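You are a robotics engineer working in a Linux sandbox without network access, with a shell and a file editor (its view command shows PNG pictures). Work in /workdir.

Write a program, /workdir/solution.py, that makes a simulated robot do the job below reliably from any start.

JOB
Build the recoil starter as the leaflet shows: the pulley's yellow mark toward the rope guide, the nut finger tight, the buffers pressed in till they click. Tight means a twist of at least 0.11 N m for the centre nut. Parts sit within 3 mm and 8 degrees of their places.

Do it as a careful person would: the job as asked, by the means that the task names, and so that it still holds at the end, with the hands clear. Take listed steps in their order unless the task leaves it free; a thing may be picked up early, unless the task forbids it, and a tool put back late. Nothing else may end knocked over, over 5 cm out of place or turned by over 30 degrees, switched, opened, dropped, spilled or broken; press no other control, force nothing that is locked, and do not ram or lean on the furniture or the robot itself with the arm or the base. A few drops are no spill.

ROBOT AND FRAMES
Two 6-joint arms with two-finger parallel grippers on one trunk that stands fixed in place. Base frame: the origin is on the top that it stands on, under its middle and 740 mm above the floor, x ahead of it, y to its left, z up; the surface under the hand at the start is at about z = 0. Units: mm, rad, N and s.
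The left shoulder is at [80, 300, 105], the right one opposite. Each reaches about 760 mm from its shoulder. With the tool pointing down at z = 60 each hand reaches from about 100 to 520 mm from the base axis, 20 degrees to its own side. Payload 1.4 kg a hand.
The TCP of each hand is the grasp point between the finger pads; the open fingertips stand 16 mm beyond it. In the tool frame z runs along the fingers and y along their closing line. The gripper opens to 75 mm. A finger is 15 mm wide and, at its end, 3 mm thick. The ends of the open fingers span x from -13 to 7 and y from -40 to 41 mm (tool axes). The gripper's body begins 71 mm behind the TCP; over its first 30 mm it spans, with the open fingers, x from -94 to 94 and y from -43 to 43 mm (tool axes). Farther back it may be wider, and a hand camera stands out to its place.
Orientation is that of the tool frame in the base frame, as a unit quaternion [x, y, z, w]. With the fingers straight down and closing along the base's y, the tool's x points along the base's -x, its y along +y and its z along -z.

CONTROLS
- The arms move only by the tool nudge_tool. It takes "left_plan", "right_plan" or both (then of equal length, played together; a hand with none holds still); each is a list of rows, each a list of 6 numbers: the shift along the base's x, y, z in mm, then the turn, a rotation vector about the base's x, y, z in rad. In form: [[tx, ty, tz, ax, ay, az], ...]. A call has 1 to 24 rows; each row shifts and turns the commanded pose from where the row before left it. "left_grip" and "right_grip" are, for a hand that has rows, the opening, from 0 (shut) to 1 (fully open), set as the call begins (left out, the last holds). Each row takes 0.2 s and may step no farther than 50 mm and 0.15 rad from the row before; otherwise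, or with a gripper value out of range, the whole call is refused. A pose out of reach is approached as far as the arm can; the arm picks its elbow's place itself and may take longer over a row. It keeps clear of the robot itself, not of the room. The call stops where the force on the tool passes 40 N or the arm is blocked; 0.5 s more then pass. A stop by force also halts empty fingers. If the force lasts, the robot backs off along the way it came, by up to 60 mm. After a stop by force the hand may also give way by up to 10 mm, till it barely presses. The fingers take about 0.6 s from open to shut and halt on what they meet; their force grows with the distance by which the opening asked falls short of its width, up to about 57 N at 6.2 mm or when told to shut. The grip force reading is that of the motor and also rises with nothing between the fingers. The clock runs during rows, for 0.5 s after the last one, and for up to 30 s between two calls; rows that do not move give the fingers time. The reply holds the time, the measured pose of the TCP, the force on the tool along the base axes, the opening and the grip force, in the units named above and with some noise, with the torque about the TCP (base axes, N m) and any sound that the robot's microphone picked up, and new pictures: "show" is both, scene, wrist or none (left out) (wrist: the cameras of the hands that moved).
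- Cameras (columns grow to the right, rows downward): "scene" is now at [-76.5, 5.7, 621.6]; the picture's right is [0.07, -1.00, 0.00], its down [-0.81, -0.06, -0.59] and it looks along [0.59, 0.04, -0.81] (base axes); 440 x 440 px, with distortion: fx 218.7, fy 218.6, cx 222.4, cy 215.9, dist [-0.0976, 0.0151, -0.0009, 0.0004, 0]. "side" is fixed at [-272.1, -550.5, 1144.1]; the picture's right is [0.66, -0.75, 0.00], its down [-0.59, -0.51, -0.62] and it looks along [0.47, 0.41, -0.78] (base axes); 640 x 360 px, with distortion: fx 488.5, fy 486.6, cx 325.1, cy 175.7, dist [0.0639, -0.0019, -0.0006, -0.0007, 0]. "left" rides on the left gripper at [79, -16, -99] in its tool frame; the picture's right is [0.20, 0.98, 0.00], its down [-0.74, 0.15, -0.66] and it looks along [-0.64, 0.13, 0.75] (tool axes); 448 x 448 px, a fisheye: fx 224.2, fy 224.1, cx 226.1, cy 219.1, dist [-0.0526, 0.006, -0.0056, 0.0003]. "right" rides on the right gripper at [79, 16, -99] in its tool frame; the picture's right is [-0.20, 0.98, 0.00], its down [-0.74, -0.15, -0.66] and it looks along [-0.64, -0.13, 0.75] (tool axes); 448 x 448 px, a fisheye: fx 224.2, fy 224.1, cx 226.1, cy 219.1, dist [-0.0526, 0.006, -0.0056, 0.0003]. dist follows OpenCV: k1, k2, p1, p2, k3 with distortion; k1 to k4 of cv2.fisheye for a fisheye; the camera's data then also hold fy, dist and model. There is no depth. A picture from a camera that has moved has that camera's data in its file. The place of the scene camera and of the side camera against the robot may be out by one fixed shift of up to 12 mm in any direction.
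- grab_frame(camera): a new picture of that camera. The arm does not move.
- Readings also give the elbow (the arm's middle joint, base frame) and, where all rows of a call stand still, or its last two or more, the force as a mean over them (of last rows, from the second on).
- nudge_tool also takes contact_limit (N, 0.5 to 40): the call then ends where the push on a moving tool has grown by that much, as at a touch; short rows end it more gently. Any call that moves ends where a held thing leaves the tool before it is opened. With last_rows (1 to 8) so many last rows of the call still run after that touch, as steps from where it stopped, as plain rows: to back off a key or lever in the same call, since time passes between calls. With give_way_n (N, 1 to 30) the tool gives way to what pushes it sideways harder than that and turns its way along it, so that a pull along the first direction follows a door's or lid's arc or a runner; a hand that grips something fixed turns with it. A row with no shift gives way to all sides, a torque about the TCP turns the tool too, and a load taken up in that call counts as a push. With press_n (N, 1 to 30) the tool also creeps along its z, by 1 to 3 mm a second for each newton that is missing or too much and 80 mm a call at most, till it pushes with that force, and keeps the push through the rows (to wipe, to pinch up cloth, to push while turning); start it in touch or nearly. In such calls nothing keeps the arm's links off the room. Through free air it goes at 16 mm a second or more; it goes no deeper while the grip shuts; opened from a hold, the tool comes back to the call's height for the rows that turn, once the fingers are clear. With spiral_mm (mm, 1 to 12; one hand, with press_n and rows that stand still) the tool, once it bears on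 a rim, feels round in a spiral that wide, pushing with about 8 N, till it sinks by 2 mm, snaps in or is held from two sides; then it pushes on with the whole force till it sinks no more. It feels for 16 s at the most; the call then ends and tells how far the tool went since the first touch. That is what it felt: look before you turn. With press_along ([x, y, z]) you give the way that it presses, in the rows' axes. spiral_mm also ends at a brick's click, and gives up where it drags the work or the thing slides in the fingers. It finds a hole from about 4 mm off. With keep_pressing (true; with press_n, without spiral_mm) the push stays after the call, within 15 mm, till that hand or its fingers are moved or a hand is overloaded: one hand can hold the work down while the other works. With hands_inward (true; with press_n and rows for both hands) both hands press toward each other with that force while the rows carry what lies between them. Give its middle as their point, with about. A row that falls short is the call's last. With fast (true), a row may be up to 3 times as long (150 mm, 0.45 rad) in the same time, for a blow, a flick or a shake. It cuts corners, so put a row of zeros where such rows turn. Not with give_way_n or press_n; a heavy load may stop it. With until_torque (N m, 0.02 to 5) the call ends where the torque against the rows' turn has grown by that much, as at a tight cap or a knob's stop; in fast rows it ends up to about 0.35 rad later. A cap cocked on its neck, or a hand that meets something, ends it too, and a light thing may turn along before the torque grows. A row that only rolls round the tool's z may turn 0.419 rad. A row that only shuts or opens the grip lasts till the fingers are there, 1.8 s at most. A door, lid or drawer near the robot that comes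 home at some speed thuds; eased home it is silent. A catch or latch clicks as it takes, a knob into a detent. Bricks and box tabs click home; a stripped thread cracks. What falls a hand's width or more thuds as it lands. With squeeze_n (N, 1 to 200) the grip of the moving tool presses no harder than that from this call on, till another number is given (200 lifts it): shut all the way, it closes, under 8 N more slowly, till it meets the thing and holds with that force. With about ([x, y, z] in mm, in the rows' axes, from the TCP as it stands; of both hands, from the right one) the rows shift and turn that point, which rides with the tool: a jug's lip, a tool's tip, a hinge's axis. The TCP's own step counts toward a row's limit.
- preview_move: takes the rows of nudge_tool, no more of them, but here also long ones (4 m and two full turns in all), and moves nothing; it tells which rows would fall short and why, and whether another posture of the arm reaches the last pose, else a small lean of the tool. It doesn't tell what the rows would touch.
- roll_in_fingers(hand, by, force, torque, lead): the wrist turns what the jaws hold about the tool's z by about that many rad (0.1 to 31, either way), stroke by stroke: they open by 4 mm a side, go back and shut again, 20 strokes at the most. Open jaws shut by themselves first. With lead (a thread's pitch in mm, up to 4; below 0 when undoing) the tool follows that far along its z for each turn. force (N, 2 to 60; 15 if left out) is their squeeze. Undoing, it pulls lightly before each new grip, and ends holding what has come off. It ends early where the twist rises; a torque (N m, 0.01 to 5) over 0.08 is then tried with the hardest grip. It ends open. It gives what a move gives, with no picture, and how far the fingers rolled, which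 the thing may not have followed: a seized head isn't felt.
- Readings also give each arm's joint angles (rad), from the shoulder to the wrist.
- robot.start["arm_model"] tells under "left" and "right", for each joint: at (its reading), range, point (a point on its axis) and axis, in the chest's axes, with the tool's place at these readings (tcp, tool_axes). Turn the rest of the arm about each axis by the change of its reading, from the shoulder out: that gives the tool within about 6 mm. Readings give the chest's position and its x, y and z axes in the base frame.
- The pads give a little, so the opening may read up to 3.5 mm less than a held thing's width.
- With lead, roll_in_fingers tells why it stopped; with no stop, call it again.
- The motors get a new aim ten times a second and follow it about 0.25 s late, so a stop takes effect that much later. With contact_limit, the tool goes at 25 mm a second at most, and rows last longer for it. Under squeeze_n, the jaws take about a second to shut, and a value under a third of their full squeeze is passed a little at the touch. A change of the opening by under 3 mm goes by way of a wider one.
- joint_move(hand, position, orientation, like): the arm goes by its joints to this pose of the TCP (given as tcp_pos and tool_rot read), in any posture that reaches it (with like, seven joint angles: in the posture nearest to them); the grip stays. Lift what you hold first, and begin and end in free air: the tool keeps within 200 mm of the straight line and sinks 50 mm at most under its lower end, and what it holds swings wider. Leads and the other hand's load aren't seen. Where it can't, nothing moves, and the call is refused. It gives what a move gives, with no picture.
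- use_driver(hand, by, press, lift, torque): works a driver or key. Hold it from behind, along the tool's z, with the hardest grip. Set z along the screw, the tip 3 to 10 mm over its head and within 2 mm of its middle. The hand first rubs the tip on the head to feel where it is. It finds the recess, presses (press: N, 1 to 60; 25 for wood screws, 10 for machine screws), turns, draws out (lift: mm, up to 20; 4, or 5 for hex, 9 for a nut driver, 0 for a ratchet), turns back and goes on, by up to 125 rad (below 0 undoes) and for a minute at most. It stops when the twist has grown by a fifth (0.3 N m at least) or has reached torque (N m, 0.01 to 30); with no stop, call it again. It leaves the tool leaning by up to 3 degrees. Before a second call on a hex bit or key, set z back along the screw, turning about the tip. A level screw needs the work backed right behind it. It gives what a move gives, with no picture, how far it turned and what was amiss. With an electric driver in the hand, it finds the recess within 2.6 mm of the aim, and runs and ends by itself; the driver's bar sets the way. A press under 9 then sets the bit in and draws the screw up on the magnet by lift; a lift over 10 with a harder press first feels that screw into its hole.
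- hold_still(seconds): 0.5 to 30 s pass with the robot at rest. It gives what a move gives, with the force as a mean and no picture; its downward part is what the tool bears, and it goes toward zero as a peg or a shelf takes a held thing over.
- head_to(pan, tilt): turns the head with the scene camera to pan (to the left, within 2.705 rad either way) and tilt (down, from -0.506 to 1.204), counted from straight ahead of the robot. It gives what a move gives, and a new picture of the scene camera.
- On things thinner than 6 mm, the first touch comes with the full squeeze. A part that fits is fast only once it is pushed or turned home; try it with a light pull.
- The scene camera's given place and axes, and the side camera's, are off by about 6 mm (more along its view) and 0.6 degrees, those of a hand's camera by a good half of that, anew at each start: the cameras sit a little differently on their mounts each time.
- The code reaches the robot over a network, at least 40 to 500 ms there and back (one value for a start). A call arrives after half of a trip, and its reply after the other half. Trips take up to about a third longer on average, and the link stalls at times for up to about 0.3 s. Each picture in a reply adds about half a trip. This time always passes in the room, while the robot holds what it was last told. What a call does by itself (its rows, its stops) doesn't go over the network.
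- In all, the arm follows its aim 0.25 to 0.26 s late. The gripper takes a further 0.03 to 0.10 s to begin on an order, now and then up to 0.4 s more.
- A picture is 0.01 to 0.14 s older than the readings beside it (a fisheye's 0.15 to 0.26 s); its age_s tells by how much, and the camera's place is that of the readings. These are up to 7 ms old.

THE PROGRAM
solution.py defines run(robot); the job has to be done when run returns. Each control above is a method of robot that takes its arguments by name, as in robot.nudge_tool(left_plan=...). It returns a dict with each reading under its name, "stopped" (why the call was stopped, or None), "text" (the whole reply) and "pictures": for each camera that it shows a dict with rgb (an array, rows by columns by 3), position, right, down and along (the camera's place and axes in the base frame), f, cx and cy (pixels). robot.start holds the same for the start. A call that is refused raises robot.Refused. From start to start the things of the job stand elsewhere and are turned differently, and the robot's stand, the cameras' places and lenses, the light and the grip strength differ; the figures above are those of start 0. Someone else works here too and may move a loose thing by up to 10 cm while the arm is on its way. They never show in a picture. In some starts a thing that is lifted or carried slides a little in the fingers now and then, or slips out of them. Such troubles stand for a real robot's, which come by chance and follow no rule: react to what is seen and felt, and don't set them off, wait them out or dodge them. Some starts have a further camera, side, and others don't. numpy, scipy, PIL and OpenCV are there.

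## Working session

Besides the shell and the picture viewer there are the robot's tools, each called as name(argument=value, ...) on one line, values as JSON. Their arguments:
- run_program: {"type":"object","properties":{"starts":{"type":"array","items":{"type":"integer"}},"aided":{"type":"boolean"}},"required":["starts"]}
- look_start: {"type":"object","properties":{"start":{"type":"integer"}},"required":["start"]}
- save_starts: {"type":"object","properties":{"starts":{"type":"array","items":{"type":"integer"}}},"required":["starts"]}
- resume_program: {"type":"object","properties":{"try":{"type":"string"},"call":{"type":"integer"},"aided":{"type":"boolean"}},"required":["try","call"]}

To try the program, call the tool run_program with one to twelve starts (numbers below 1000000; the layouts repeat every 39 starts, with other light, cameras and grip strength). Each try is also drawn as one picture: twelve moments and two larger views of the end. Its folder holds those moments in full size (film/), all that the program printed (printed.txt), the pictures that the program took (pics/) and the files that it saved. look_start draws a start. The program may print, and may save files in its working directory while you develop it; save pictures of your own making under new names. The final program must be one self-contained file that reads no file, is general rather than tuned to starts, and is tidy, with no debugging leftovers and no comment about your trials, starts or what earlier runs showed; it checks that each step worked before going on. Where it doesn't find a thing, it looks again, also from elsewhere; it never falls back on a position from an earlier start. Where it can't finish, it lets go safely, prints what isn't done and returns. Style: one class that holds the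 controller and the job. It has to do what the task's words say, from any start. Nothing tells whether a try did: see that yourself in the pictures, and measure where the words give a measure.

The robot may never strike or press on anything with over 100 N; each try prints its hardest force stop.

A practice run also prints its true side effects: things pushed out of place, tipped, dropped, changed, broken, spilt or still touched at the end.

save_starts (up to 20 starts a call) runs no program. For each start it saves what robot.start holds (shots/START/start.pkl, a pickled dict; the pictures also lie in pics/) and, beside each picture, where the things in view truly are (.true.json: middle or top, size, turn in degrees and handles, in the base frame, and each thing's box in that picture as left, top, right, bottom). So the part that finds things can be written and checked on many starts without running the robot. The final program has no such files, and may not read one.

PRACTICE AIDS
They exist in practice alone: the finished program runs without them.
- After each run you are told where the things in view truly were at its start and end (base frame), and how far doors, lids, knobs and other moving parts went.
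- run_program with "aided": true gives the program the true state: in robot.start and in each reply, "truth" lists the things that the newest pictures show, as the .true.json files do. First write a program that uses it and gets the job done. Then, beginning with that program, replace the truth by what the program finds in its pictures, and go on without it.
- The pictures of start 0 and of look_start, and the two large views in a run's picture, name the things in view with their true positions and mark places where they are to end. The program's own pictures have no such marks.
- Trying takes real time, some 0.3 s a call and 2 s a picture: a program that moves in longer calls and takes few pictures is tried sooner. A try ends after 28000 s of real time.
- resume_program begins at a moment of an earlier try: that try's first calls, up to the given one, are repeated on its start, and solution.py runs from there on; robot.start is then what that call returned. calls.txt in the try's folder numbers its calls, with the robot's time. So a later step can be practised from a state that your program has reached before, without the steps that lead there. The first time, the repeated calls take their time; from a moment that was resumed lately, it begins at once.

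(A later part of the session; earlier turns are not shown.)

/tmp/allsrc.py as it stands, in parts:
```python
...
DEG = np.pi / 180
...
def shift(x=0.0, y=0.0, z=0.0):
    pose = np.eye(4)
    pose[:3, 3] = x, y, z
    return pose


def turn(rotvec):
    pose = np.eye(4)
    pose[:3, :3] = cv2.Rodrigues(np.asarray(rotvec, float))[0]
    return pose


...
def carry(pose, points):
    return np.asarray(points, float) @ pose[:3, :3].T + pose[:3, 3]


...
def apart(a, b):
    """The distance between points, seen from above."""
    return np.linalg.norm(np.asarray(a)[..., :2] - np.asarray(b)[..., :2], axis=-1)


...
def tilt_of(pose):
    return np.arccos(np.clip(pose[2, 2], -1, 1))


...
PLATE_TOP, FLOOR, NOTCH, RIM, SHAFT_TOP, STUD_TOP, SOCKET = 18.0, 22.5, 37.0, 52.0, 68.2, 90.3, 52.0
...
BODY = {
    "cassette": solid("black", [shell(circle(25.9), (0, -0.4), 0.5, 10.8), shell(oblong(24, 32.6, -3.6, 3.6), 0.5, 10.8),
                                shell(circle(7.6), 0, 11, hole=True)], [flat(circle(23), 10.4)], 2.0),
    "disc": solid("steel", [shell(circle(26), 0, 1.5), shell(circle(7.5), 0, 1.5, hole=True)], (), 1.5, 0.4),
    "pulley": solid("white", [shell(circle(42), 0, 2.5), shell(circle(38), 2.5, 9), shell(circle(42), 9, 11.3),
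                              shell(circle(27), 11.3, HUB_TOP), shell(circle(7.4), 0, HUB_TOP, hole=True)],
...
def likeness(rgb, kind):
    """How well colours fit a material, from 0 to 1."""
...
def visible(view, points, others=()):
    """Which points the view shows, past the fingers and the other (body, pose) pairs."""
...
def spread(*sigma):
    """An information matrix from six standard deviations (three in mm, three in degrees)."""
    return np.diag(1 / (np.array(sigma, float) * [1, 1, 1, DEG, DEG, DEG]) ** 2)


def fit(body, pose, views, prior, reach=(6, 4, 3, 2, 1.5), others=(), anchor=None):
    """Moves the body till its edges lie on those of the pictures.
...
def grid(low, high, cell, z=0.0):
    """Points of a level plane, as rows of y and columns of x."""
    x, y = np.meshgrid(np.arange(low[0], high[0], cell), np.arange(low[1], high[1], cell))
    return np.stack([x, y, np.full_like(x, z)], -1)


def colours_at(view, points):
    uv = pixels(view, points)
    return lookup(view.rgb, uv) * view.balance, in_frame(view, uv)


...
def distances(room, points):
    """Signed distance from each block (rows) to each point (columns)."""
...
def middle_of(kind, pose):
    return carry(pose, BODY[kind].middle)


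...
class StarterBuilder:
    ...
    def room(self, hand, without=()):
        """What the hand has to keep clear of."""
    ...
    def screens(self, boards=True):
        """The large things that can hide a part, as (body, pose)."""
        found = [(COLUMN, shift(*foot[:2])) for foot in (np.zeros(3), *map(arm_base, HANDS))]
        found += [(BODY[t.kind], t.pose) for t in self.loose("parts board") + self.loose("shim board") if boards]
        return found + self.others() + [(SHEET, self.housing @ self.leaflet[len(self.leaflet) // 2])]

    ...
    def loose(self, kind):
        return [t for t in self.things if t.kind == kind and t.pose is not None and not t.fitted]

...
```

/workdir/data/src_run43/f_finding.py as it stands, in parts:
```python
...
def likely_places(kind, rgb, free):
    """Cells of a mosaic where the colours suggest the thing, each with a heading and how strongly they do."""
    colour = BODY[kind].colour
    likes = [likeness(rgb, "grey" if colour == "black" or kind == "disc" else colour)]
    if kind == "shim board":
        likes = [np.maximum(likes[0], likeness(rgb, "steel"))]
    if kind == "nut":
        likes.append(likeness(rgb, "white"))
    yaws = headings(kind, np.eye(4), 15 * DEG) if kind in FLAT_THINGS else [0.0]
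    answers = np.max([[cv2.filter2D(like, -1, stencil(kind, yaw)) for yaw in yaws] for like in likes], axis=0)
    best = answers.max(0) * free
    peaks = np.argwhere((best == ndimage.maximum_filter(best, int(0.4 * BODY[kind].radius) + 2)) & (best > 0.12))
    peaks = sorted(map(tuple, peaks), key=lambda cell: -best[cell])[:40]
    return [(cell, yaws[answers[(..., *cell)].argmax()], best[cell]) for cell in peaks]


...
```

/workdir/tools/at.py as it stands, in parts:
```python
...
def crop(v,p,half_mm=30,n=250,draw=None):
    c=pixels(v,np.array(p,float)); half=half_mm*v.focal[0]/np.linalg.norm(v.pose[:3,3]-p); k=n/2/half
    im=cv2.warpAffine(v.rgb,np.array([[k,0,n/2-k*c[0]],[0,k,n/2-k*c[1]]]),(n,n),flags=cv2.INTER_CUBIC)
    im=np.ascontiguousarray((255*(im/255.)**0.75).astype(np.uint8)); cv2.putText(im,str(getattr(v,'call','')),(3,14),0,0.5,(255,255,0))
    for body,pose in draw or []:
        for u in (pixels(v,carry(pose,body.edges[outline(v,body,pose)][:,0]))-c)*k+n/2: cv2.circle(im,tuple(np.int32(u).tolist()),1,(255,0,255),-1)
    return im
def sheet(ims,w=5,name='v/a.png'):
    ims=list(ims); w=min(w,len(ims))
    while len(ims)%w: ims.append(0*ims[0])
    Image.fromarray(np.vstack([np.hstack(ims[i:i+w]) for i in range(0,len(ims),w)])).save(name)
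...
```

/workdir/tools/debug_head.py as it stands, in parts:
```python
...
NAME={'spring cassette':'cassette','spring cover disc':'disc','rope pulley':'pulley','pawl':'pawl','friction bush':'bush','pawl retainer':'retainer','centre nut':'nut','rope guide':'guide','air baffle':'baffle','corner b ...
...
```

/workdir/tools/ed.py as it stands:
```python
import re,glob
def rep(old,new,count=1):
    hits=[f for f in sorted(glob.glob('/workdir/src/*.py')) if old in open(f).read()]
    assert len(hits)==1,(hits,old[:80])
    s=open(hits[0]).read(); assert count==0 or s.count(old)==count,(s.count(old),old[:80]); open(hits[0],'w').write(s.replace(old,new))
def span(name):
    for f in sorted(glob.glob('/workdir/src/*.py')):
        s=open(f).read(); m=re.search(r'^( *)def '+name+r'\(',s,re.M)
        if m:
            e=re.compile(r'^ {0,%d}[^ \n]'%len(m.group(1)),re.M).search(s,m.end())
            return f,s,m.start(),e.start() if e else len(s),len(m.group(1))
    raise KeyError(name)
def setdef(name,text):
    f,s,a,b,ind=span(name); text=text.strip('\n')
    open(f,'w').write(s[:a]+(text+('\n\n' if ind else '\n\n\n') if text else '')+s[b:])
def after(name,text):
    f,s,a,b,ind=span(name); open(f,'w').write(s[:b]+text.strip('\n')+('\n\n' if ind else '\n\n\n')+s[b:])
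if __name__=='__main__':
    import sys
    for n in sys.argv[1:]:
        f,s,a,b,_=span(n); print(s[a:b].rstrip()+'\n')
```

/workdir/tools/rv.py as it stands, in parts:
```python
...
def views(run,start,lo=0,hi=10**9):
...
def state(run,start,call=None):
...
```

```bash
cd /workdir && cat > /tmp/e.py <<'E'
from ed import *
rep('''    colour = BODY[kind].colour
    likes = [likeness(rgb, "grey" if colour == "black" or kind == "disc" else colour)]
''','''    likes = [coloured_as(kind, rgb)]
''')
after('stencil','''
def coloured_as(kind, rgb):
    return likeness(rgb, "grey" if BODY[kind].colour == "black" or kind == "disc" else BODY[kind].colour)
''')
after('match','''
def hull(kind, points, views, others):
    """From 0 to 1, how well each point of a stack of grids has the thing's colour in all the views that show it."""
    likes = np.array([[coloured_as(kind, rgb) * seen for rgb, seen in (colours_at(view, layer) for layer in points)] for view in views])
    likely, filled = likes.sum(0) > 0.8, np.zeros(points.shape[:3])
    shown = np.array([visible(view, points[likely], others) for view in views])
    filled[likely] = ((likes[:, likely] * shown).sum(0) / np.maximum(shown.sum(0), 1.6)) ** 2
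    return filled


def astray(kind, centre, span, views, others, room):
    """The best fit of a thing that leans or hangs anyhow within a span of the centre, or None."""
    body, chance = BODY[kind], np.random.default_rng(0)
    half = span + body.radius
    low, cell = centre * [1, 1, 0] - [half, half, 0], max(1.5, half / 36)
    points = np.array([grid(low, centre + half, cell, z) for z in np.arange(0, STUD_TOP + 10, cell)])
    filled = hull(kind, points, views, others)
    seeds = points[filled > 0.6]
    if not len(seeds):
        return None
    filled = ndimage.gaussian_filter(filled, 0.7) - ndimage.uniform_filter(filled, int(2 * body.radius / cell))
    inner = body.low + body.cell * chance.choice(np.argwhere(body.voxels)[:, ::-1], 60) - body.middle

    def coverage(axes, middles):
        cells = (inner @ axes.transpose(0, 2, 1) + middles[:, None] - low) / cell
        return ndimage.map_coordinates(filled.T, cells.transpose(2, 0, 1), order=1).mean(1)

    axes = Rotation.random(20000, chance).as_matrix()
    middles = chance.choice(seeds, len(axes)) - (axes @ chance.choice(inner, len(axes))[..., None])[..., 0]
    best = np.argsort(-coverage(axes, middles))[:80]
    axes, middles = axes[best], middles[best]
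    for size in np.geomspace(0.25, 0.02, 150):
        tried = (Rotation.from_rotvec(chance.normal(0, size, middles.shape)).as_matrix() @ axes,
                 middles + chance.normal(0, 0.5 * size * body.radius, middles.shape))
        better = coverage(*tried) > coverage(axes, middles)
        axes[better], middles[better] = tried[0][better], tried[1][better]
    best = np.argsort(-coverage(axes, middles))[:24]
    poses = [shift(*middle) @ turn(angles) @ shift(*-body.middle)
             for middle, angles in zip(middles[best], Rotation.from_matrix(axes[best]).as_rotvec())]
    fits = [fit(body, pose, views, spread(5, 5, 5, 12, 12, 12), (9, 7, 5, 4, 3, 2, 1.5), others) for pose in poses]
    borne = [f for f in fits if -6 < distances(room, carry(f.pose, body.edges[:, 0])).min() < 4]
    return max(borne, key=lambda f: f.merit, default=None)
''')
E
./py /tmp/e.py; cat > /tmp/t.py <<'E'
from at import *
ims=[]
for r,s,lo,hi,k,c,span in [(43,32,590,594,'bush',[476,-166,0],20),(43,32,644,648,'bush',[335,133,60],20),(43,94,1190,1195,'baffle',[361,-140,0],60),(43,94,1190,1207,'baffle',[361,-140,0],90),(43,109,736,744,'pawl',[248,86,30],20),(43,94,156,165,'cassette',None,20),(43,32,266,276,'pulley',None,20),(42,69,402,412,'pawl',None,20),(41,15,622,632,'bush',None,20),(41,17,1051,1061,'buffer',None,20)]:
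    b=state(r,s,lo+2); V=views(r,s,lo,hi); t=time.time(); c=b.clue if c is None else np.array(c,float)
    f=astray(k,c,span,V,b.screens(),b.room(None,b.loose(k)))
    T=[(t['centre'],t['tilt']) for t in V[0].truth if NAME.get(t['name'])==k]
    print(r,s,k,len(V),'%.1fs'%(time.time()-t),c.round(),f and ('%.2f'%f.score,middle_of(k,f.pose).round(),round(tilt_of(f.pose)/DEG)),min(T,key=lambda t:apart(t[0],c)))
    ims.append(crop(V[-1],middle_of(k,f.pose) if f else c,BODY[k].radius*1.3+10,300,f and [(BODY[k],f.pose)]))
sheet(ims)
E
./py /tmp/t.py
```

```text
43 32 bush 2 1.1s [ 476. -166.    0.] ('0.55', array([ 471., -163.,   20.]), 7) ([478.0, -154.0, 20.0], 0)
43 32 bush 2 1.1s [335. 133.  60.] ('0.50', array([303., 134.,  37.]), 70) ([339.0, 142.0, 67.0], 26)
43 94 baffle 2 1.9s [ 361. -140.    0.] ('0.58', array([ 368., -175.,   45.]), 26) ([351.0, -176.0, 45.0], 26)
43 94 baffle 5 4.7s [ 361. -140.    0.] ('0.57', array([ 368., -176.,   45.]), 26) ([351.0, -176.0, 45.0], 26)
43 109 pawl 2 0.8s [248.  86.  30.] ('0.49', array([246.,  84.,  37.]), 86) ([259.0, 84.0, 31.0], 180)Traceback (most recent call last):
  File "/tmp/t.py", line 5, in <module>
    f=astray(k,c,span,V,b.screens(),b.room(None,b.loose(k)))
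  File "/tmp/allsrc.py", line 1002, in astray
    low, cell = centre * [1, 1, 0] - [half, half, 0], max(1.5, half / 36)
                ~~~~~~~^~~~~~~~~~~
TypeError: can't multiply sequence by non-int of type 'NoneType'
```

View /workdir/v/a.png

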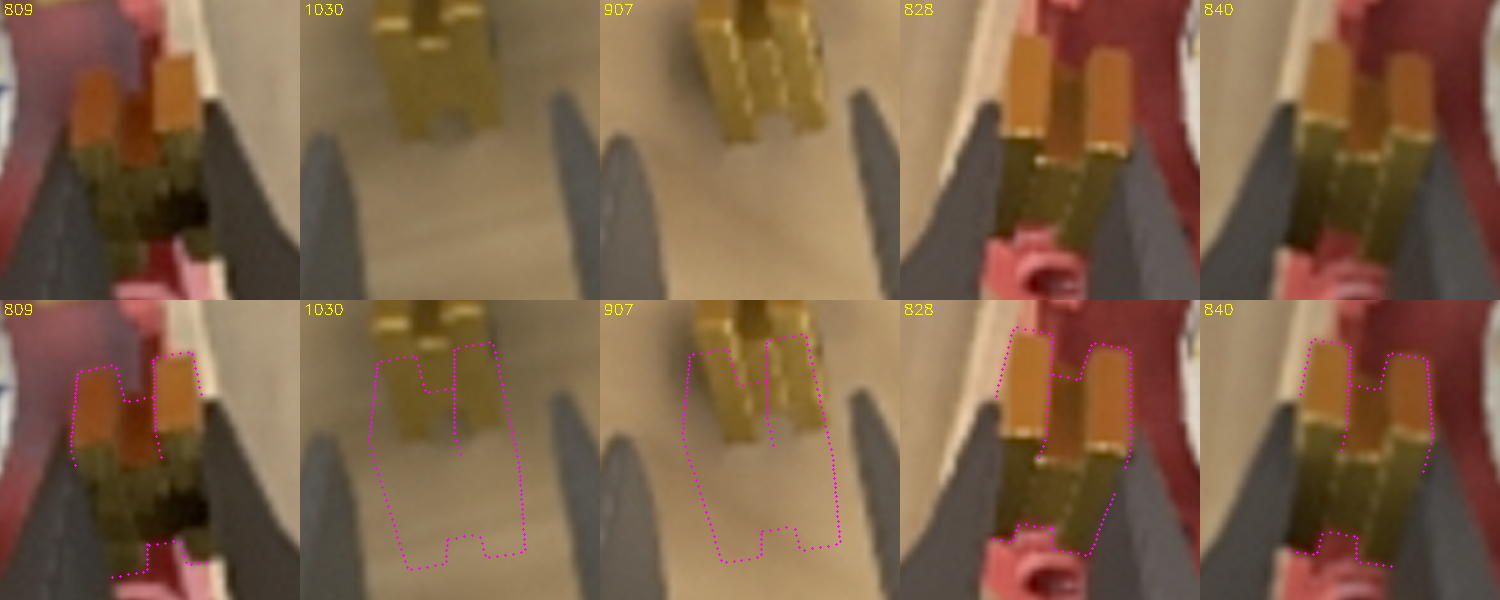

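```bash
cd /workdir && ls src mains tools && wc -l src/* && ls runs | tail -5 && df -h . | tail -1
```

```text
mains:
base.py
fric.py
full.py
prep.py
shape.py
spiral.py
survey.py
sweep.py
t1.py
t2.py
t3.py
t4.py
t5.py
t6.py
touch.py

src:
a_geometry.py
b_solids.py
c_parts.py
d_vision.py
e_room.py
f_finding.py
g_grasps.py
m_control.py
n_handling.py
p_job.py
z_main.py

tools:
at.py
ba1.py
ba2.py
ba3.py
ba4.py
base0.py
cam.py
close.py
crops.py
debug_head.py
dev.py
dims.py
ed.py
fake.py
feas.py
fing.py
gs.py
hv.py
ih.py
ins.py
ls.py
match.py
meas.py
nutev.py
nutset.py
off.py
pool1.py
pool2.py
pool3.py
pre.py
recal.py
recal2.py
reg.py
replay.py
rv.py
sv.py
tr.py
why.py
   205 src/a_geometry.py
   132 src/b_solids.py
   106 src/c_parts.py
   267 src/d_vision.py
   131 src/e_room.py
   230 src/f_finding.py
   127 src/g_grasps.py
   517 src/m_control.py
   441 src/n_handling.py
   171 src/p_job.py
     2 src/z_main.py
  2329 total
043_start35
043_start37
043_start4
043_start94
044_start22
/dev/vda        252G  6.1G   76G   8% /
```

```bash
cd /workdir && cat src/f_finding.py; cat /tmp/t.py
```

```text
# ---------------------------------------------------------------- finding things on the bench

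CELL = 2.0
GOOD_FIT, POOR_FIT = 0.3, 0.22


def middle_of(kind, pose):
    return carry(pose, BODY[kind].middle)


def top_of(kind, pose):
    return np.r_[middle_of(kind, pose)[:2], carry(pose, BODY[kind].corners)[:, 2].max()]


def resting(kind, rest, yaw, spot):
    """The pose of a thing that lies in that way and heading, with its middle over the spot."""
    pose = turn(yaw * Z) @ rest
    pose[:3, 3] = spot - np.r_[middle_of(kind, pose)[:2], carry(pose, BODY[kind].corners)[:, 2].min()]
    return pose


def headings(kind, rest, step):
    """Headings, about a step apart, in which a thing that lies in that way looks different."""
    period = 2 * np.pi / (KIND[kind].order if abs(rest[2, 2]) > 0.9 else 1 + KIND[kind].reversible)
    return np.linspace(0, period, int(np.ceil(period / step - 0.01)), endpoint=False)


def ground(points, things):
    """The height of the bench, or of the flat things on it, under each point."""
    flat_points = points.reshape(-1, 3)
    heights = np.zeros(len(flat_points))
    for blocks, pose in things:
        near = np.flatnonzero(apart(flat_points, pose[:, 3]) < 120)
        for block in blocks:
            top = carry(pose, (block[2] + block[5] - 0.1) * Z)
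            level = top[2] - (flat_points[near, :2] - top[:2]) @ pose[:2, 2] / pose[2, 2]
            on = distances(room_of([([block], pose)]), np.c_[flat_points[near, :2], level])[0] < 0
            heights[near[on]] = np.maximum(heights[near[on]], level[on] + 0.1)
    return heights.reshape(points.shape[:-1])


def settled(kind, pose, floors):
    """The pose without the small lean and the gap under it that are errors of sight."""
    ups = np.vstack([(rest @ symmetries(kind))[:, 2, :3] for rest in KIND[kind].rests]) @ pose[:3, :3].T
    lean = np.cross(ups[ups[:, 2].argmax()], Z)
    if np.linalg.norm(lean) * BODY[kind].radius < 2.4:
        middle = shift(*middle_of(kind, pose))
        pose = middle @ turn(lean) @ inverse(middle) @ pose
    corners = carry(pose, BODY[kind].corners)
    gap = corners[:, 2].min() - ground(corners, floors).max()
    return shift(z=-gap * (abs(gap) < 3)) @ pose


def mosaic(views, points, others):
    """The colours of a grid of points, each from the views that show it best."""
    coarse = points[::3, ::3]
    total, weights = np.zeros(points.shape, np.float32), np.full(points.shape[:2], 1e-20, np.float32)
    for view in views:
        ray = view.pose[:3, 3] - coarse
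        weight = 250 * ray[..., 2] ** 2 / np.linalg.norm(ray, axis=-1) ** 3
        near = weight > 0.13
        near[near] = visible(view, coarse[near], others)
        weight = ndimage.binary_erosion(near, border_value=1) * weight ** 7
        weight = np.kron(weight, np.ones((3, 3)))[:points.shape[0], :points.shape[1]]
        for window in ndimage.find_objects(np.uint8(weight > 0)):
            total[window] += colours_at(view, points[window])[0] * weight[window][..., None]
            weights[window] += weight[window]
    return np.where(weights[..., None] > 1e-12, total / weights[..., None], WOOD).astype(np.float32)


@functools.lru_cache(maxsize=None)
def stencil(kind, yaw):
    """A filter that answers to the thing's footprint and against the band round it."""
    body = BODY[kind]
    band = 3 if body.radius < 20 else 5
    half = CELL * (int(body.radius / CELL) + band + 2)
    points = carry(turn(-yaw * Z), grid((-half, -half), (half + 1, half + 1), CELL)) + body.middle * [1, 1, 0]
    inner = np.any([inside(body, points + z * Z) for z in (0.7, 5)], axis=0)
    if body.radius < 20:
        inner = ndimage.binary_fill_holes(inner)
    outer = ndimage.binary_dilation(inner, iterations=band + 2) & ~ndimage.binary_dilation(inner, iterations=2)
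    return np.float32(inner / inner.sum() - outer / outer.sum())


def coloured_as(kind, rgb):
    return likeness(rgb, "grey" if BODY[kind].colour == "black" or kind == "disc" else BODY[kind].colour)


def likely_places(kind, rgb, free):
    """Cells of a mosaic where the colours suggest the thing, each with a heading and how strongly they do."""
    likes = [coloured_as(kind, rgb)]
    if kind == "shim board":
        likes = [np.maximum(likes[0], likeness(rgb, "steel"))]
    if kind == "nut":
        likes.append(likeness(rgb, "white"))
    yaws = headings(kind, np.eye(4), 15 * DEG) if kind in FLAT_THINGS else [0.0]
    answers = np.max([[cv2.filter2D(like, -1, stencil(kind, yaw)) for yaw in yaws] for like in likes], axis=0)
    best = answers.max(0) * free
    peaks = np.argwhere((best == ndimage.maximum_filter(best, int(0.4 * BODY[kind].radius) + 2)) & (best > 0.12))
    peaks = sorted(map(tuple, peaks), key=lambda cell: -best[cell])[:40]
    return [(cell, yaws[answers[(..., *cell)].argmax()], best[cell]) for cell in peaks]


def best_views(views, kind, point, others, count=3):
    """The nearest views that show the surroundings of the point from above."""
    radius = 0.5 * BODY[kind].radius
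    around = point + radius * np.array([X, -X, Y, -Y, 0.3 * Z])
    ranked, others = [], [(body, pose) for body, pose in others if body is not SHAFT]
    for view in views:
        ray = view.pose[:3, 3] - point
        distance = np.linalg.norm(ray)
        if distance < 330 + 4 * radius + 0.4 * ray[2] and ray[2] > 0.42 * distance:
            share = visible(view, around, others).mean()
            if share > 0.7:
                ranked.append((distance ** 1.5 / np.sqrt(ray[2]) / share, view))
    return [view for _, view in sorted(ranked, key=lambda pair: pair[0])[:count]]


def match(kind, spot, yaw, views, others, floors, thoroughly):
    """The pose that fits the views best, among all the ways in which the thing can lie (or lean) at the spot."""
    body = BODY[kind]
    level, loose = spread(8, 8, 2, 0.6, 0.6, 20), spread(3, 3, 3, 9, 9, 9)
    scale = views[0].focal[0] / np.linalg.norm(views[0].pose[:3, 3] - spot)
    reach = np.array([3, 2.2, 1.6, 1.2]) * max(1.2, scale * (1.2 + body.radius / 30))

    def likeliest(starts, prior, count):
        return sorted((fit(body, pose, views[:2], prior, reach, others) for pose in starts), key=lambda f: -f.merit)[:count]

    def refined(pose, prior, trust):
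        found = fit(body, pose, views, prior, (3, 2, 2, 1.5) if prior is level else (4, 3, 3, 2, 2, 1.5, 1.5), others)
        corners = carry(found.pose, body.corners)
        trust *= ramp(max((corners[:, 2] - ground(corners, floors)).min(), -corners[:, 2].min()), 10, 3)
        toppled = kind == "guide" and tilt_of(found.pose) > 30 * DEG
        found.score, found.merit = trust * found.score, trust * found.merit * (1 - 0.2 * toppled)
        return found

    rough = likeliest([resting(kind, rest, angle, spot) for rest in KIND[kind].rests
                       for angle in ([yaw] if body.radius > 70 else headings(kind, rest, KIND[kind].step))], level, 4)
    fits = [refined(f.pose, level, 1.0) for f in rough] + [refined(f.pose, loose, 0.9) for f in rough[:3] if len(views) > 1]
    if thoroughly and body.radius < 20 and len(views) > 1 and scale > 1 and 0.15 < max(f.score for f in fits) < 0.55:
        chance = np.random.default_rng(0)
        leaning = [resting(kind, turn(angles), 0, spot + chance.normal(0, (3, 3, 1)))
                   for angles in Rotation.random(200, chance).as_rotvec()]
        fits += [refined(f.pose, loose, 0.82) for f in likeliest(leaning, spread(5, 5, 3, 14, 14, 14), 10)]
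    return max(fits, key=lambda f: f.merit)


def hull(kind, points, views, others):
    """From 0 to 1, how well each point of a stack of grids has the thing's colour in all the views that show it."""
    likes = np.array([[coloured_as(kind, rgb) * seen for rgb, seen in (colours_at(view, layer) for layer in points)] for view in views])
    likely, filled = likes.sum(0) > 0.8, np.zeros(points.shape[:3])
    shown = np.array([visible(view, points[likely], others) for view in views])
    filled[likely] = ((likes[:, likely] * shown).sum(0) / np.maximum(shown.sum(0), 1.6)) ** 2
    return filled


def astray(kind, centre, span, views, others, room):
    """The best fit of a thing that leans or hangs anyhow within a span of the centre, or None."""
    body, chance = BODY[kind], np.random.default_rng(0)
    half = span + body.radius
    low, cell = centre * [1, 1, 0] - [half, half, 0], max(1.5, half / 36)
    points = np.array([grid(low, centre + half, cell, z) for z in np.arange(0, STUD_TOP + 10, cell)])
    filled = hull(kind, points, views, others)
    seeds = points[filled > 0.6]
    if not len(seeds):
        return None
    filled = ndimage.gaussian_filter(filled, 0.7) - ndimage.uniform_filter(filled, int(2 * body.radius / cell))
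    inner = body.low + body.cell * chance.choice(np.argwhere(body.voxels)[:, ::-1], 60) - body.middle

    def coverage(axes, middles):
        cells = (inner @ axes.transpose(0, 2, 1) + middles[:, None] - low) / cell
        return ndimage.map_coordinates(filled.T, cells.transpose(2, 0, 1), order=1).mean(1)

    axes = Rotation.random(20000, chance).as_matrix()
    middles = chance.choice(seeds, len(axes)) - (axes @ chance.choice(inner, len(axes))[..., None])[..., 0]
    best = np.argsort(-coverage(axes, middles))[:80]
    axes, middles = axes[best], middles[best]
    for size in np.geomspace(0.25, 0.02, 150):
        tried = (Rotation.from_rotvec(chance.normal(0, size, middles.shape)).as_matrix() @ axes,
                 middles + chance.normal(0, 0.5 * size * body.radius, middles.shape))
        better = coverage(*tried) > coverage(axes, middles)
        axes[better], middles[better] = tried[0][better], tried[1][better]
    best = np.argsort(-coverage(axes, middles))[:24]
    poses = [shift(*middle) @ turn(angles) @ shift(*-body.middle)
             for middle, angles in zip(middles[best], Rotation.from_matrix(axes[best]).as_rotvec())]
    fits = [fit(body, pose, views, spread(5, 5, 5, 12, 12, 12), (9, 7, 5, 4, 3, 2, 1.5), others) for pose in poses]
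    borne = [f for f in fits if -6 < distances(room, carry(f.pose, body.edges[:, 0])).min() < 4]
    return max(borne, key=lambda f: f.merit, default=None)


def refit(kind, pose, views, others, thoroughly):
    """The best fit of a thing near the pose in which it is expected."""
    fits = [fit(BODY[kind], pose, views, spread(3, 3, 1.5, 1, 1, 5), others=others)]
    for angle in (0, -15, 15, -30, 30)[:thoroughly * (5 if KIND[kind].order == 1 else 1)]:
        fits.append(fit(BODY[kind], pose @ turn(angle * DEG * Z), views, spread(3, 3, 3, 4, 4, 12), (9, 6, 4, 3, 2, 1.5), others))
    fits[0].merit *= 1.06
    return max(fits, key=lambda f: f.merit)


def by_its_mark(kind, pose, views, others):
    """The pose of the cassette or the pulley, turned to where the pictures show its tab or mark, if they clearly do."""
    (colour, mark, drum), yaws = MARKS[kind], np.arange(360) * DEG
    points = np.array([carry(pose @ turn(yaw * Z), mark) for yaw in yaws])
    like, count = np.zeros((2, len(yaws)))
    for view in views:
        seen = visible(view, points.reshape(-1, 3), [(drum, pose), *others]).reshape(points.shape[:2])
        like, count = like + (seen * likeness(colours_at(view, points)[0], colour)).sum(1), count + seen.sum(1)
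    share = ndimage.gaussian_filter1d(like / (count + 6), 1.5, mode="wrap")
    return pose @ turn(yaws[share.argmax()] * Z) if share.max() > np.percentile(share, 75) + 0.3 else pose


def fit_in_hand(kind, pose, view, others):
    """The fit, in the tool's frame, of a part that may have slid or swung between the fingers."""
    body = BODY[kind]
    best = fit(body, pose, [view], spread(0.7, 0.3, 0.5, 1, 1.5, 1.5), (5, 4, 3, 2, 1.5), others)
    across = unit(np.cross(middle_of(kind, pose) - view.pose[:3, 3], Y))
    slid = max((fit(body, shift(*slide * across + 12 * Z) @ turn(swing * DEG * Y) @ shift(z=-12) @ pose, [view],
                    spread(2, 0.3, 2, 1, 8, 2), (6, 5, 4, 3, 2, 1.5), others, pose)
                for slide in (-8, -4, 0, 4, 8) for swing in (-14, 0, 14)), key=lambda f: f.score)
    return slid if slid.score > max(1.15 * best.score + 0.03, 0.36) else best


def overlap(a, b):
    """Whether two finds are the same thing on the bench."""
    share = apart(middle_of(a.kind, a.pose), middle_of(b.kind, b.pose)) / max(BODY[find.kind].radius for find in (a, b))
    if a.kind in FLAT_THINGS or b.kind in FLAT_THINGS:
        return a.kind in FLAT_THINGS and b.kind in FLAT_THINGS and share < 0.8
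    return share < 0.75


from at import *
ims=[]
for r,s,lo,hi,k,c,span in [(43,32,590,594,'bush',[476,-166,0],20),(43,32,644,648,'bush',[335,133,60],20),(43,94,1190,1195,'baffle',[361,-140,0],60),(43,94,1190,1207,'baffle',[361,-140,0],90),(43,109,736,744,'pawl',[248,86,30],20),(43,94,156,165,'cassette',None,20),(43,32,266,276,'pulley',None,20),(42,69,402,412,'pawl',None,20),(41,15,622,632,'bush',None,20),(41,17,1051,1061,'buffer',None,20)]:
    b=state(r,s,lo+2); V=views(r,s,lo,hi); t=time.time(); c=b.clue if c is None else np.array(c,float)
    f=astray(k,c,span,V,b.screens(),b.room(None,b.loose(k)))
    T=[(t['centre'],t['tilt']) for t in V[0].truth if NAME.get(t['name'])==k]
    print(r,s,k,len(V),'%.1fs'%(time.time()-t),c.round(),f and ('%.2f'%f.score,middle_of(k,f.pose).round(),round(tilt_of(f.pose)/DEG)),min(T,key=lambda t:apart(t[0],c)))
    ims.append(crop(V[-1],middle_of(k,f.pose) if f else c,BODY[k].radius*1.3+10,300,f and [(BODY[k],f.pose)]))
sheet(ims)
```

```bash
cd /workdir && sed -n 1,270p src/m_control.py
```

```text
# ---------------------------------------------------------------- the robot and the job

TRAVEL_HEIGHT, HOVER = 135.0, 25.0
SQUEEZE, TIGHT, INCH = 35, 0.2, 4 * DEG
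ARM_SCATTER = spread(0.55, 0.55, 0.55, 0.13, 0.13, 0.13)
TRANSFER = 3.0
ROUTES = [(-50, 140, 600, 0), (75, 140, 600, 0), *itertools.product((TRAVEL_HEIGHT, 175), [140], (600, 340, 240, 150), [0]),
          *itertools.product([160], [140], (600, 340, 220), [0.5]), *itertools.product((75, 150), [0], (600, 170), (0, 0.7))]
FEELERS = [(0.0, 0.0)] + [(r * np.cos(a), r * np.sin(a)) for r in (1.3, 2.6) for a in np.array([0, 2, 4, 1, 3, 5]) * np.pi / 3]


class Trouble(Exception):
    """A step has not worked."""


class NoWay(Trouble):
    """A move cannot be made; nothing has moved."""


class StarterBuilder:
    def __init__(self, robot):
        self.robot, self.reply = robot, robot.start
        self.error = {hand: USUAL_ERROR for hand in HANDS}
        self.sightings = {hand: [] for hand in HANDS}
        self.bias = {hand: np.zeros(3) for hand in HANDS}
        self.mount = dict(MOUNT)
        self.command = {hand: self.reading(hand) for hand in HANDS}
        self.housing = self.held = self.working = self.clue = None
        self.hands, self.handled, self.laid, self.clicked = [], set(), {}, False
        self.clutter, self.failures, self.hints, self.suspects, self.doubts = [], [], [], [], []
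        self.leaflet = [shift(x) @ LEAFLET for x in (-70, -35, 0, 35, 70)]
        self.things = [SimpleNamespace(kind=kind, pose=None, score=0.0, fresh=False, fitted=False)
                       for kind in KIND for _ in range(KIND[kind].count)]

    # ------------------------------------------------------------ moving

    def reading(self, hand):
        pose = shift(*(self.reply[hand + "_tcp_pos"] - self.bias[hand]))
        pose[:3, :3] = Rotation.from_quat(self.reply[hand + "_tool_rot"]).as_matrix()
        return pose

    def tool(self, hand):
        return self.to_world(hand, self.reading(hand))

    def to_world(self, hand, pose):
        return true_tool(hand, backward(hand, pose), self.error[hand])

    def joints(self, hand, pose):
        return true_joints(hand, pose, self.error[hand])

    def to_read(self, hand, pose):
        q = self.joints(hand, tipped(hand, pose, self.error[hand]))
        if leeway(q) < 0:
            raise NoWay("a pose is out of reach")
        return forward(hand, q)

    def gap(self, hand):
        return self.reply[hand + "_finger_gap"]

    def send(self, hand, path, gap=None, stride=40.0, rest=1, **options):
        """Commands the poses (as the motors read them) one after the other. Gives why it stopped, if it did."""
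        rows = []
        for pose in path:
            step = step_between(self.command[hand], pose)
            count = int(max(np.linalg.norm(step[:3]) / stride, np.linalg.norm(step[3:]) / 0.145)) + 1
            rows += [(step / count).tolist()] * count
            self.command[hand] = pose
        rows += [[0.0] * 6] * rest
        if gap is not None:
            options[hand + "_grip"] = float(np.clip(gap / FULL_GAP, 0, 1))
        for first in range(0, len(rows), 24):
            self.reply = self.robot.nudge_tool(**{hand + "_plan": rows[first:first + 24]}, **options)
            self.clicked |= "heard: snap" in self.reply["text"]
            if self.reply["stopped"]:
                self.command[hand] = self.reading(hand)
                break
        if self.held and self.gap(self.held.hand) < max(self.held.gap - 4, 0.4 * self.held.gap):
            self.held.gap, self.clue = 0.0, carry(self.tool(self.held.hand), TIP * Z)
            raise Trouble(f"the {self.held.part.kind} has slipped")
        return self.reply["stopped"]

    def move(self, hand, pose, **options):
        return self.send(hand, [self.to_read(hand, pose)], **options)

    def lag(self, hand, pose):
        """The step from the tool to that pose, reckoned at the held part or else at the fingertips."""
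        focus = self.held.pose if self.held else shift(z=TIP)
        return step_between(self.tool(hand) @ focus, tipped(hand, pose, self.error[hand]) @ focus)

    def trim(self, hand, lag):
        """Makes the next commands allow for this lag. Small turns are left alone: the wrist sticks."""
        if np.linalg.norm(lag[3:]) > 0.022:
            self.command[hand] = self.reading(hand)
        else:
            self.command[hand] = shift(*-lag[:3] * (0.7 + 0.3 * ramp(abs(lag[:3]), 1, 3))) @ self.command[hand]

    def descend(self, hand, goal, heights, tolerance):
        """Comes down through free air to these heights over the goal. Never turning back, the joints lag steadily."""
        pushed = 0.0
        for height in [*heights, *heights[-1:] * 4]:
            self.move(hand, shift(z=height) @ goal, stride=6)
            lag = self.lag(hand, shift(z=height) @ goal)
            if height == heights[-1]:
                if lag[2] < -2.5 and pushed > 7:
                    raise Trouble("something is in the hand's way")
                if np.linalg.norm(lag[:2]) < tolerance and lag[2] > -1:
                    return
                lag[2] *= lag[2] < -1
                pushed -= lag[2]
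            self.trim(hand, lag)

    def lower(self, hand, goal, deepest):
        """Goes down toward the goal, always aiming a little below the tool, till it is held up. Gives its height over the goal."""
        height, stalls = -self.lag(hand, goal)[2], 0
        while stalls < 2 and height > deepest:
            aim = height - (9 if stalls else min(6, height - deepest + 2))
            self.move(hand, shift(z=aim) @ goal, stride=4)
            lag = self.lag(hand, goal)
            DEBUG('   lower', aim, -lag / UNITS, self.reply[hand + '_wrist_force'], self.reply['stopped'])
            stalls, height = (stalls + 1) * (height + lag[2] < 1.2), -lag[2]
            if not stalls:
                self.trim(hand, lag * [0.6, 0.6, 0, 0, 0, 0])
        return height

    def set_gap(self, hand, gap, **options):
        self.send(hand, [], gap, rest=3, **options)

    def room(self, hand, without=()):
        """What the hand has to keep clear of."""
        things = [(BULK["bench"], np.eye(4)), (BULK["pole"], np.eye(4))]
        things += [(BULK["arm base"], shift(*arm_base(h)[:2] + self.error[h][10:12])) for h in HANDS] + self.clutter
        if hand and self.working != OTHER[hand]:
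            things.append(([box(110, 70, -280, TIP)], self.tool(OTHER[hand])))
        if self.housing is not None:
            things.append((BULK["housing"] + BULK["surroundings"], self.housing))
            things += [(BULK["leaflet"], self.housing @ pose) for pose in self.leaflet]
        return room_of(things + [(BULK[t.kind], t.pose) for t in self.things if t.pose is not None
                                 and not any(t is other for other in without)])

    def change_to(self, hand):
        if self.working == OTHER[hand]:
            self.park(self.working)
        self.working = hand

    def travel(self, hand, goal, gap=None):
        """Takes the hand up, over everything on the bench and down to the goal."""
        self.change_to(hand)
        late = gap and gap > self.gap(hand) and clearances(self.room(hand), hand_balls(round(gap)), self.tool(hand)).min() < 6
        for _ in range(3):
            path = self.clear_route(hand, goal, self.gap(hand) if late or not gap else gap)
            stopped = self.send(hand, [self.to_read(hand, pose) for pose in path[:0:-2][::-1]], None if late else gap)
            if not stopped or extent(self.tool(hand), path[-1]) < 20:
                break
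            if "left the tool" not in stopped:
                raise Trouble("the hand was " + stopped)
        if late:
            self.set_gap(hand, gap)
        self.trim(hand, self.lag(hand, goal))

    def allowed(self, hand, path, onward):
        """Whether the robot would go along the path and onward without stopping short of its own body."""
        poses = [self.command[hand]] + [self.to_read(hand, pose) for pose in (*path[:0:-(len(path) // 22 + 1)][::-1], *onward)]
        rows = [step_between(a, b).tolist() for a, b in zip(poses, poses[1:])]
        answer = self.robot.preview_move(**{hand + "_plan": rows})["text"]
        if "would meet" in answer and "no clear posture" in answer:
            raise NoWay("the arm would meet the robot")
        return "would meet" not in answer

    def clear_route(self, hand, goal, gap, onward=()):
        """The lowest of the routes that keep the hand and its load well clear, or else the clearest."""
        room, balls, narrow = self.room(hand), hand_balls(round(gap)), []
        if self.held:
            room = self.room(hand, [self.held.part])
            load = carry(self.held.pose, BODY[self.held.part.kind].corners[::3])
            balls = np.vstack([balls, np.c_[load, np.zeros(len(load))]])
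        for shape in ROUTES:
            path = route(hand, self.tool(hand), tipped(hand, goal, self.error[hand]), *shape, self.error[hand])
            clear = np.array([clearances(room, balls, pose) for pose in path])
            gone = np.r_[0, np.cumsum([extent(a, b, 0) for a, b in zip(path, path[1:])])][:, None]
            wanted = np.minimum(np.minimum(clear[0] + 0.3 * gone, clear[-1] + 0.3 * (gone[-1] - gone)) - 2, 16)
            spare = (clear - wanted).min()
            if spare >= 0:
                if self.allowed(hand, path, onward):
                    return path
            elif (clear > np.minimum(wanted - 2, 2)).all():
                narrow.append((spare, path))
        for _, path in sorted(narrow, key=lambda pair: -pair[0]):
            if self.allowed(hand, path, onward):
                return path
        raise NoWay("there is no clear way")

    def passable(self, hand, gap, *poses):
        """Whether the hand can come down to the first pose and go on to the others, with some room to spare."""
        self.change_to(hand)
        if abs(self.gap(hand) - gap) > 12:
            self.set_gap(hand, gap)
        try:
            inward = shift(*4 * unit((arm_base(hand) - poses[0][:3, 3])[:2]), -2)
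            self.clear_route(hand, shift(z=HOVER) @ poses[0], gap, [inward @ pose for pose in poses])
        except NoWay:
            DEBUG('   vetoed', hand, poses[0][:3, 3], posture_of(hand, poses[0])[3:] / DEG, sys.exc_info()[1])
            self.failures.append((hand, poses[0], 100, 5 * DEG))
            return False
        return True

    def try_travel(self, hand, goal):
        try:
            self.travel(hand, goal, FULL_GAP)
        except Trouble:
            DEBUG('   no travel', hand, goal[:3, 3], sys.exc_info()[1])
            return False
        return True

    def park(self, hand, bearing=0.75):
        self.working = None
        self.travel(hand, within_reach(hand, [bearing * SIDE[hand], 185, 160, 0.3, 0, 0], 0.08, self.error[hand]))
        self.working = None

    def viewpoint(self, hand, point, distance, pitch=0.0, lean=0.0, roll=0.0):
        """A pose within reach, as near as may be to one that has the point that far ahead of the fingers."""
        bearing = heading(point - arm_base(hand))
        for _ in range(4):
            axes = posture(hand, bearing, 0, 0, pitch, lean, roll)[:3, :3]
            wrist = point - axes @ (WRIST_TO_TCP + distance * Z) - arm_base(hand)
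            bearing = heading(wrist)
        aim = [bearing, np.hypot(*wrist[:2]), point[2] - distance * axes[2, 2], pitch, lean, roll]
        return within_reach(hand, aim, 0.08, self.error[hand])

    # ------------------------------------------------------------ looking and calibrating

    def camera(self, hand, q, error=None):
        return true_tool(hand, q, self.error[hand] if error is None else error) @ self.mount[hand]

    def place_view(self, view):
        """Gives the view its place in the world, and what the hand itself hides in it."""
        view.pose = self.camera(view.hand, view.q)
        view.tool = view.pose @ inverse(self.mount[view.hand])
        view.blockers = [(FINGER[side], view.tool @ shift(y=side * view.gap / 2)) for side in (-1, 1)]
        return view

    def snapshot(self, hand, pause=6):
        self.send(hand, [], rest=pause)
        view = make_view(self.robot.grab_frame(camera=hand)["pictures"][hand])
        read = view.pose @ inverse(MOUNT[hand])
        self.bias[hand] += 0.3 * np.clip(self.reading(hand)[:3, 3] - read[:3, 3], -1, 1)
        view.hand, view.q, view.gap = hand, backward(hand, read), self.gap(hand)
        return balanced(self.place_view(view))

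    def look(self, hand):
        """A new picture from the hand's camera. Where it shows the housing, it corrects the arm's model too.

        Its drift is the small displacement of the housing that the model leaves in this posture.
        """
        for pause in (2, 10):
            view = self.snapshot(hand, pause)
            load = [(BODY[self.held.part.kind], view.tool @ self.held.pose)] if self.held else []
            others = load + [(body, pose) for body, pose in self.others()[1:] if body.radius > 20]
            found = housing_near(view, self.housing, others)
            if found.score < 0.27 or extent(found.pose, self.housing) < 12:
                break
        view.drift = np.eye(4)
        if self.note_housing(view, found):
            found = fit(HOUSING, self.housing, [view], ARM_SCATTER, (4, 3, 2, 1.5), others)
            view.drift = found.pose @ inverse(self.housing)
            if self.fitted("pulley") and extent(view.pose, self.housing, 0) < 270:
                self.follow_pulley(view, load)
        return view

    def pawls_on(self, thing):
        return [t for t in self.things if (t.kind, thing.kind) == ("pawl", "pulley") and t.pose is not None
```

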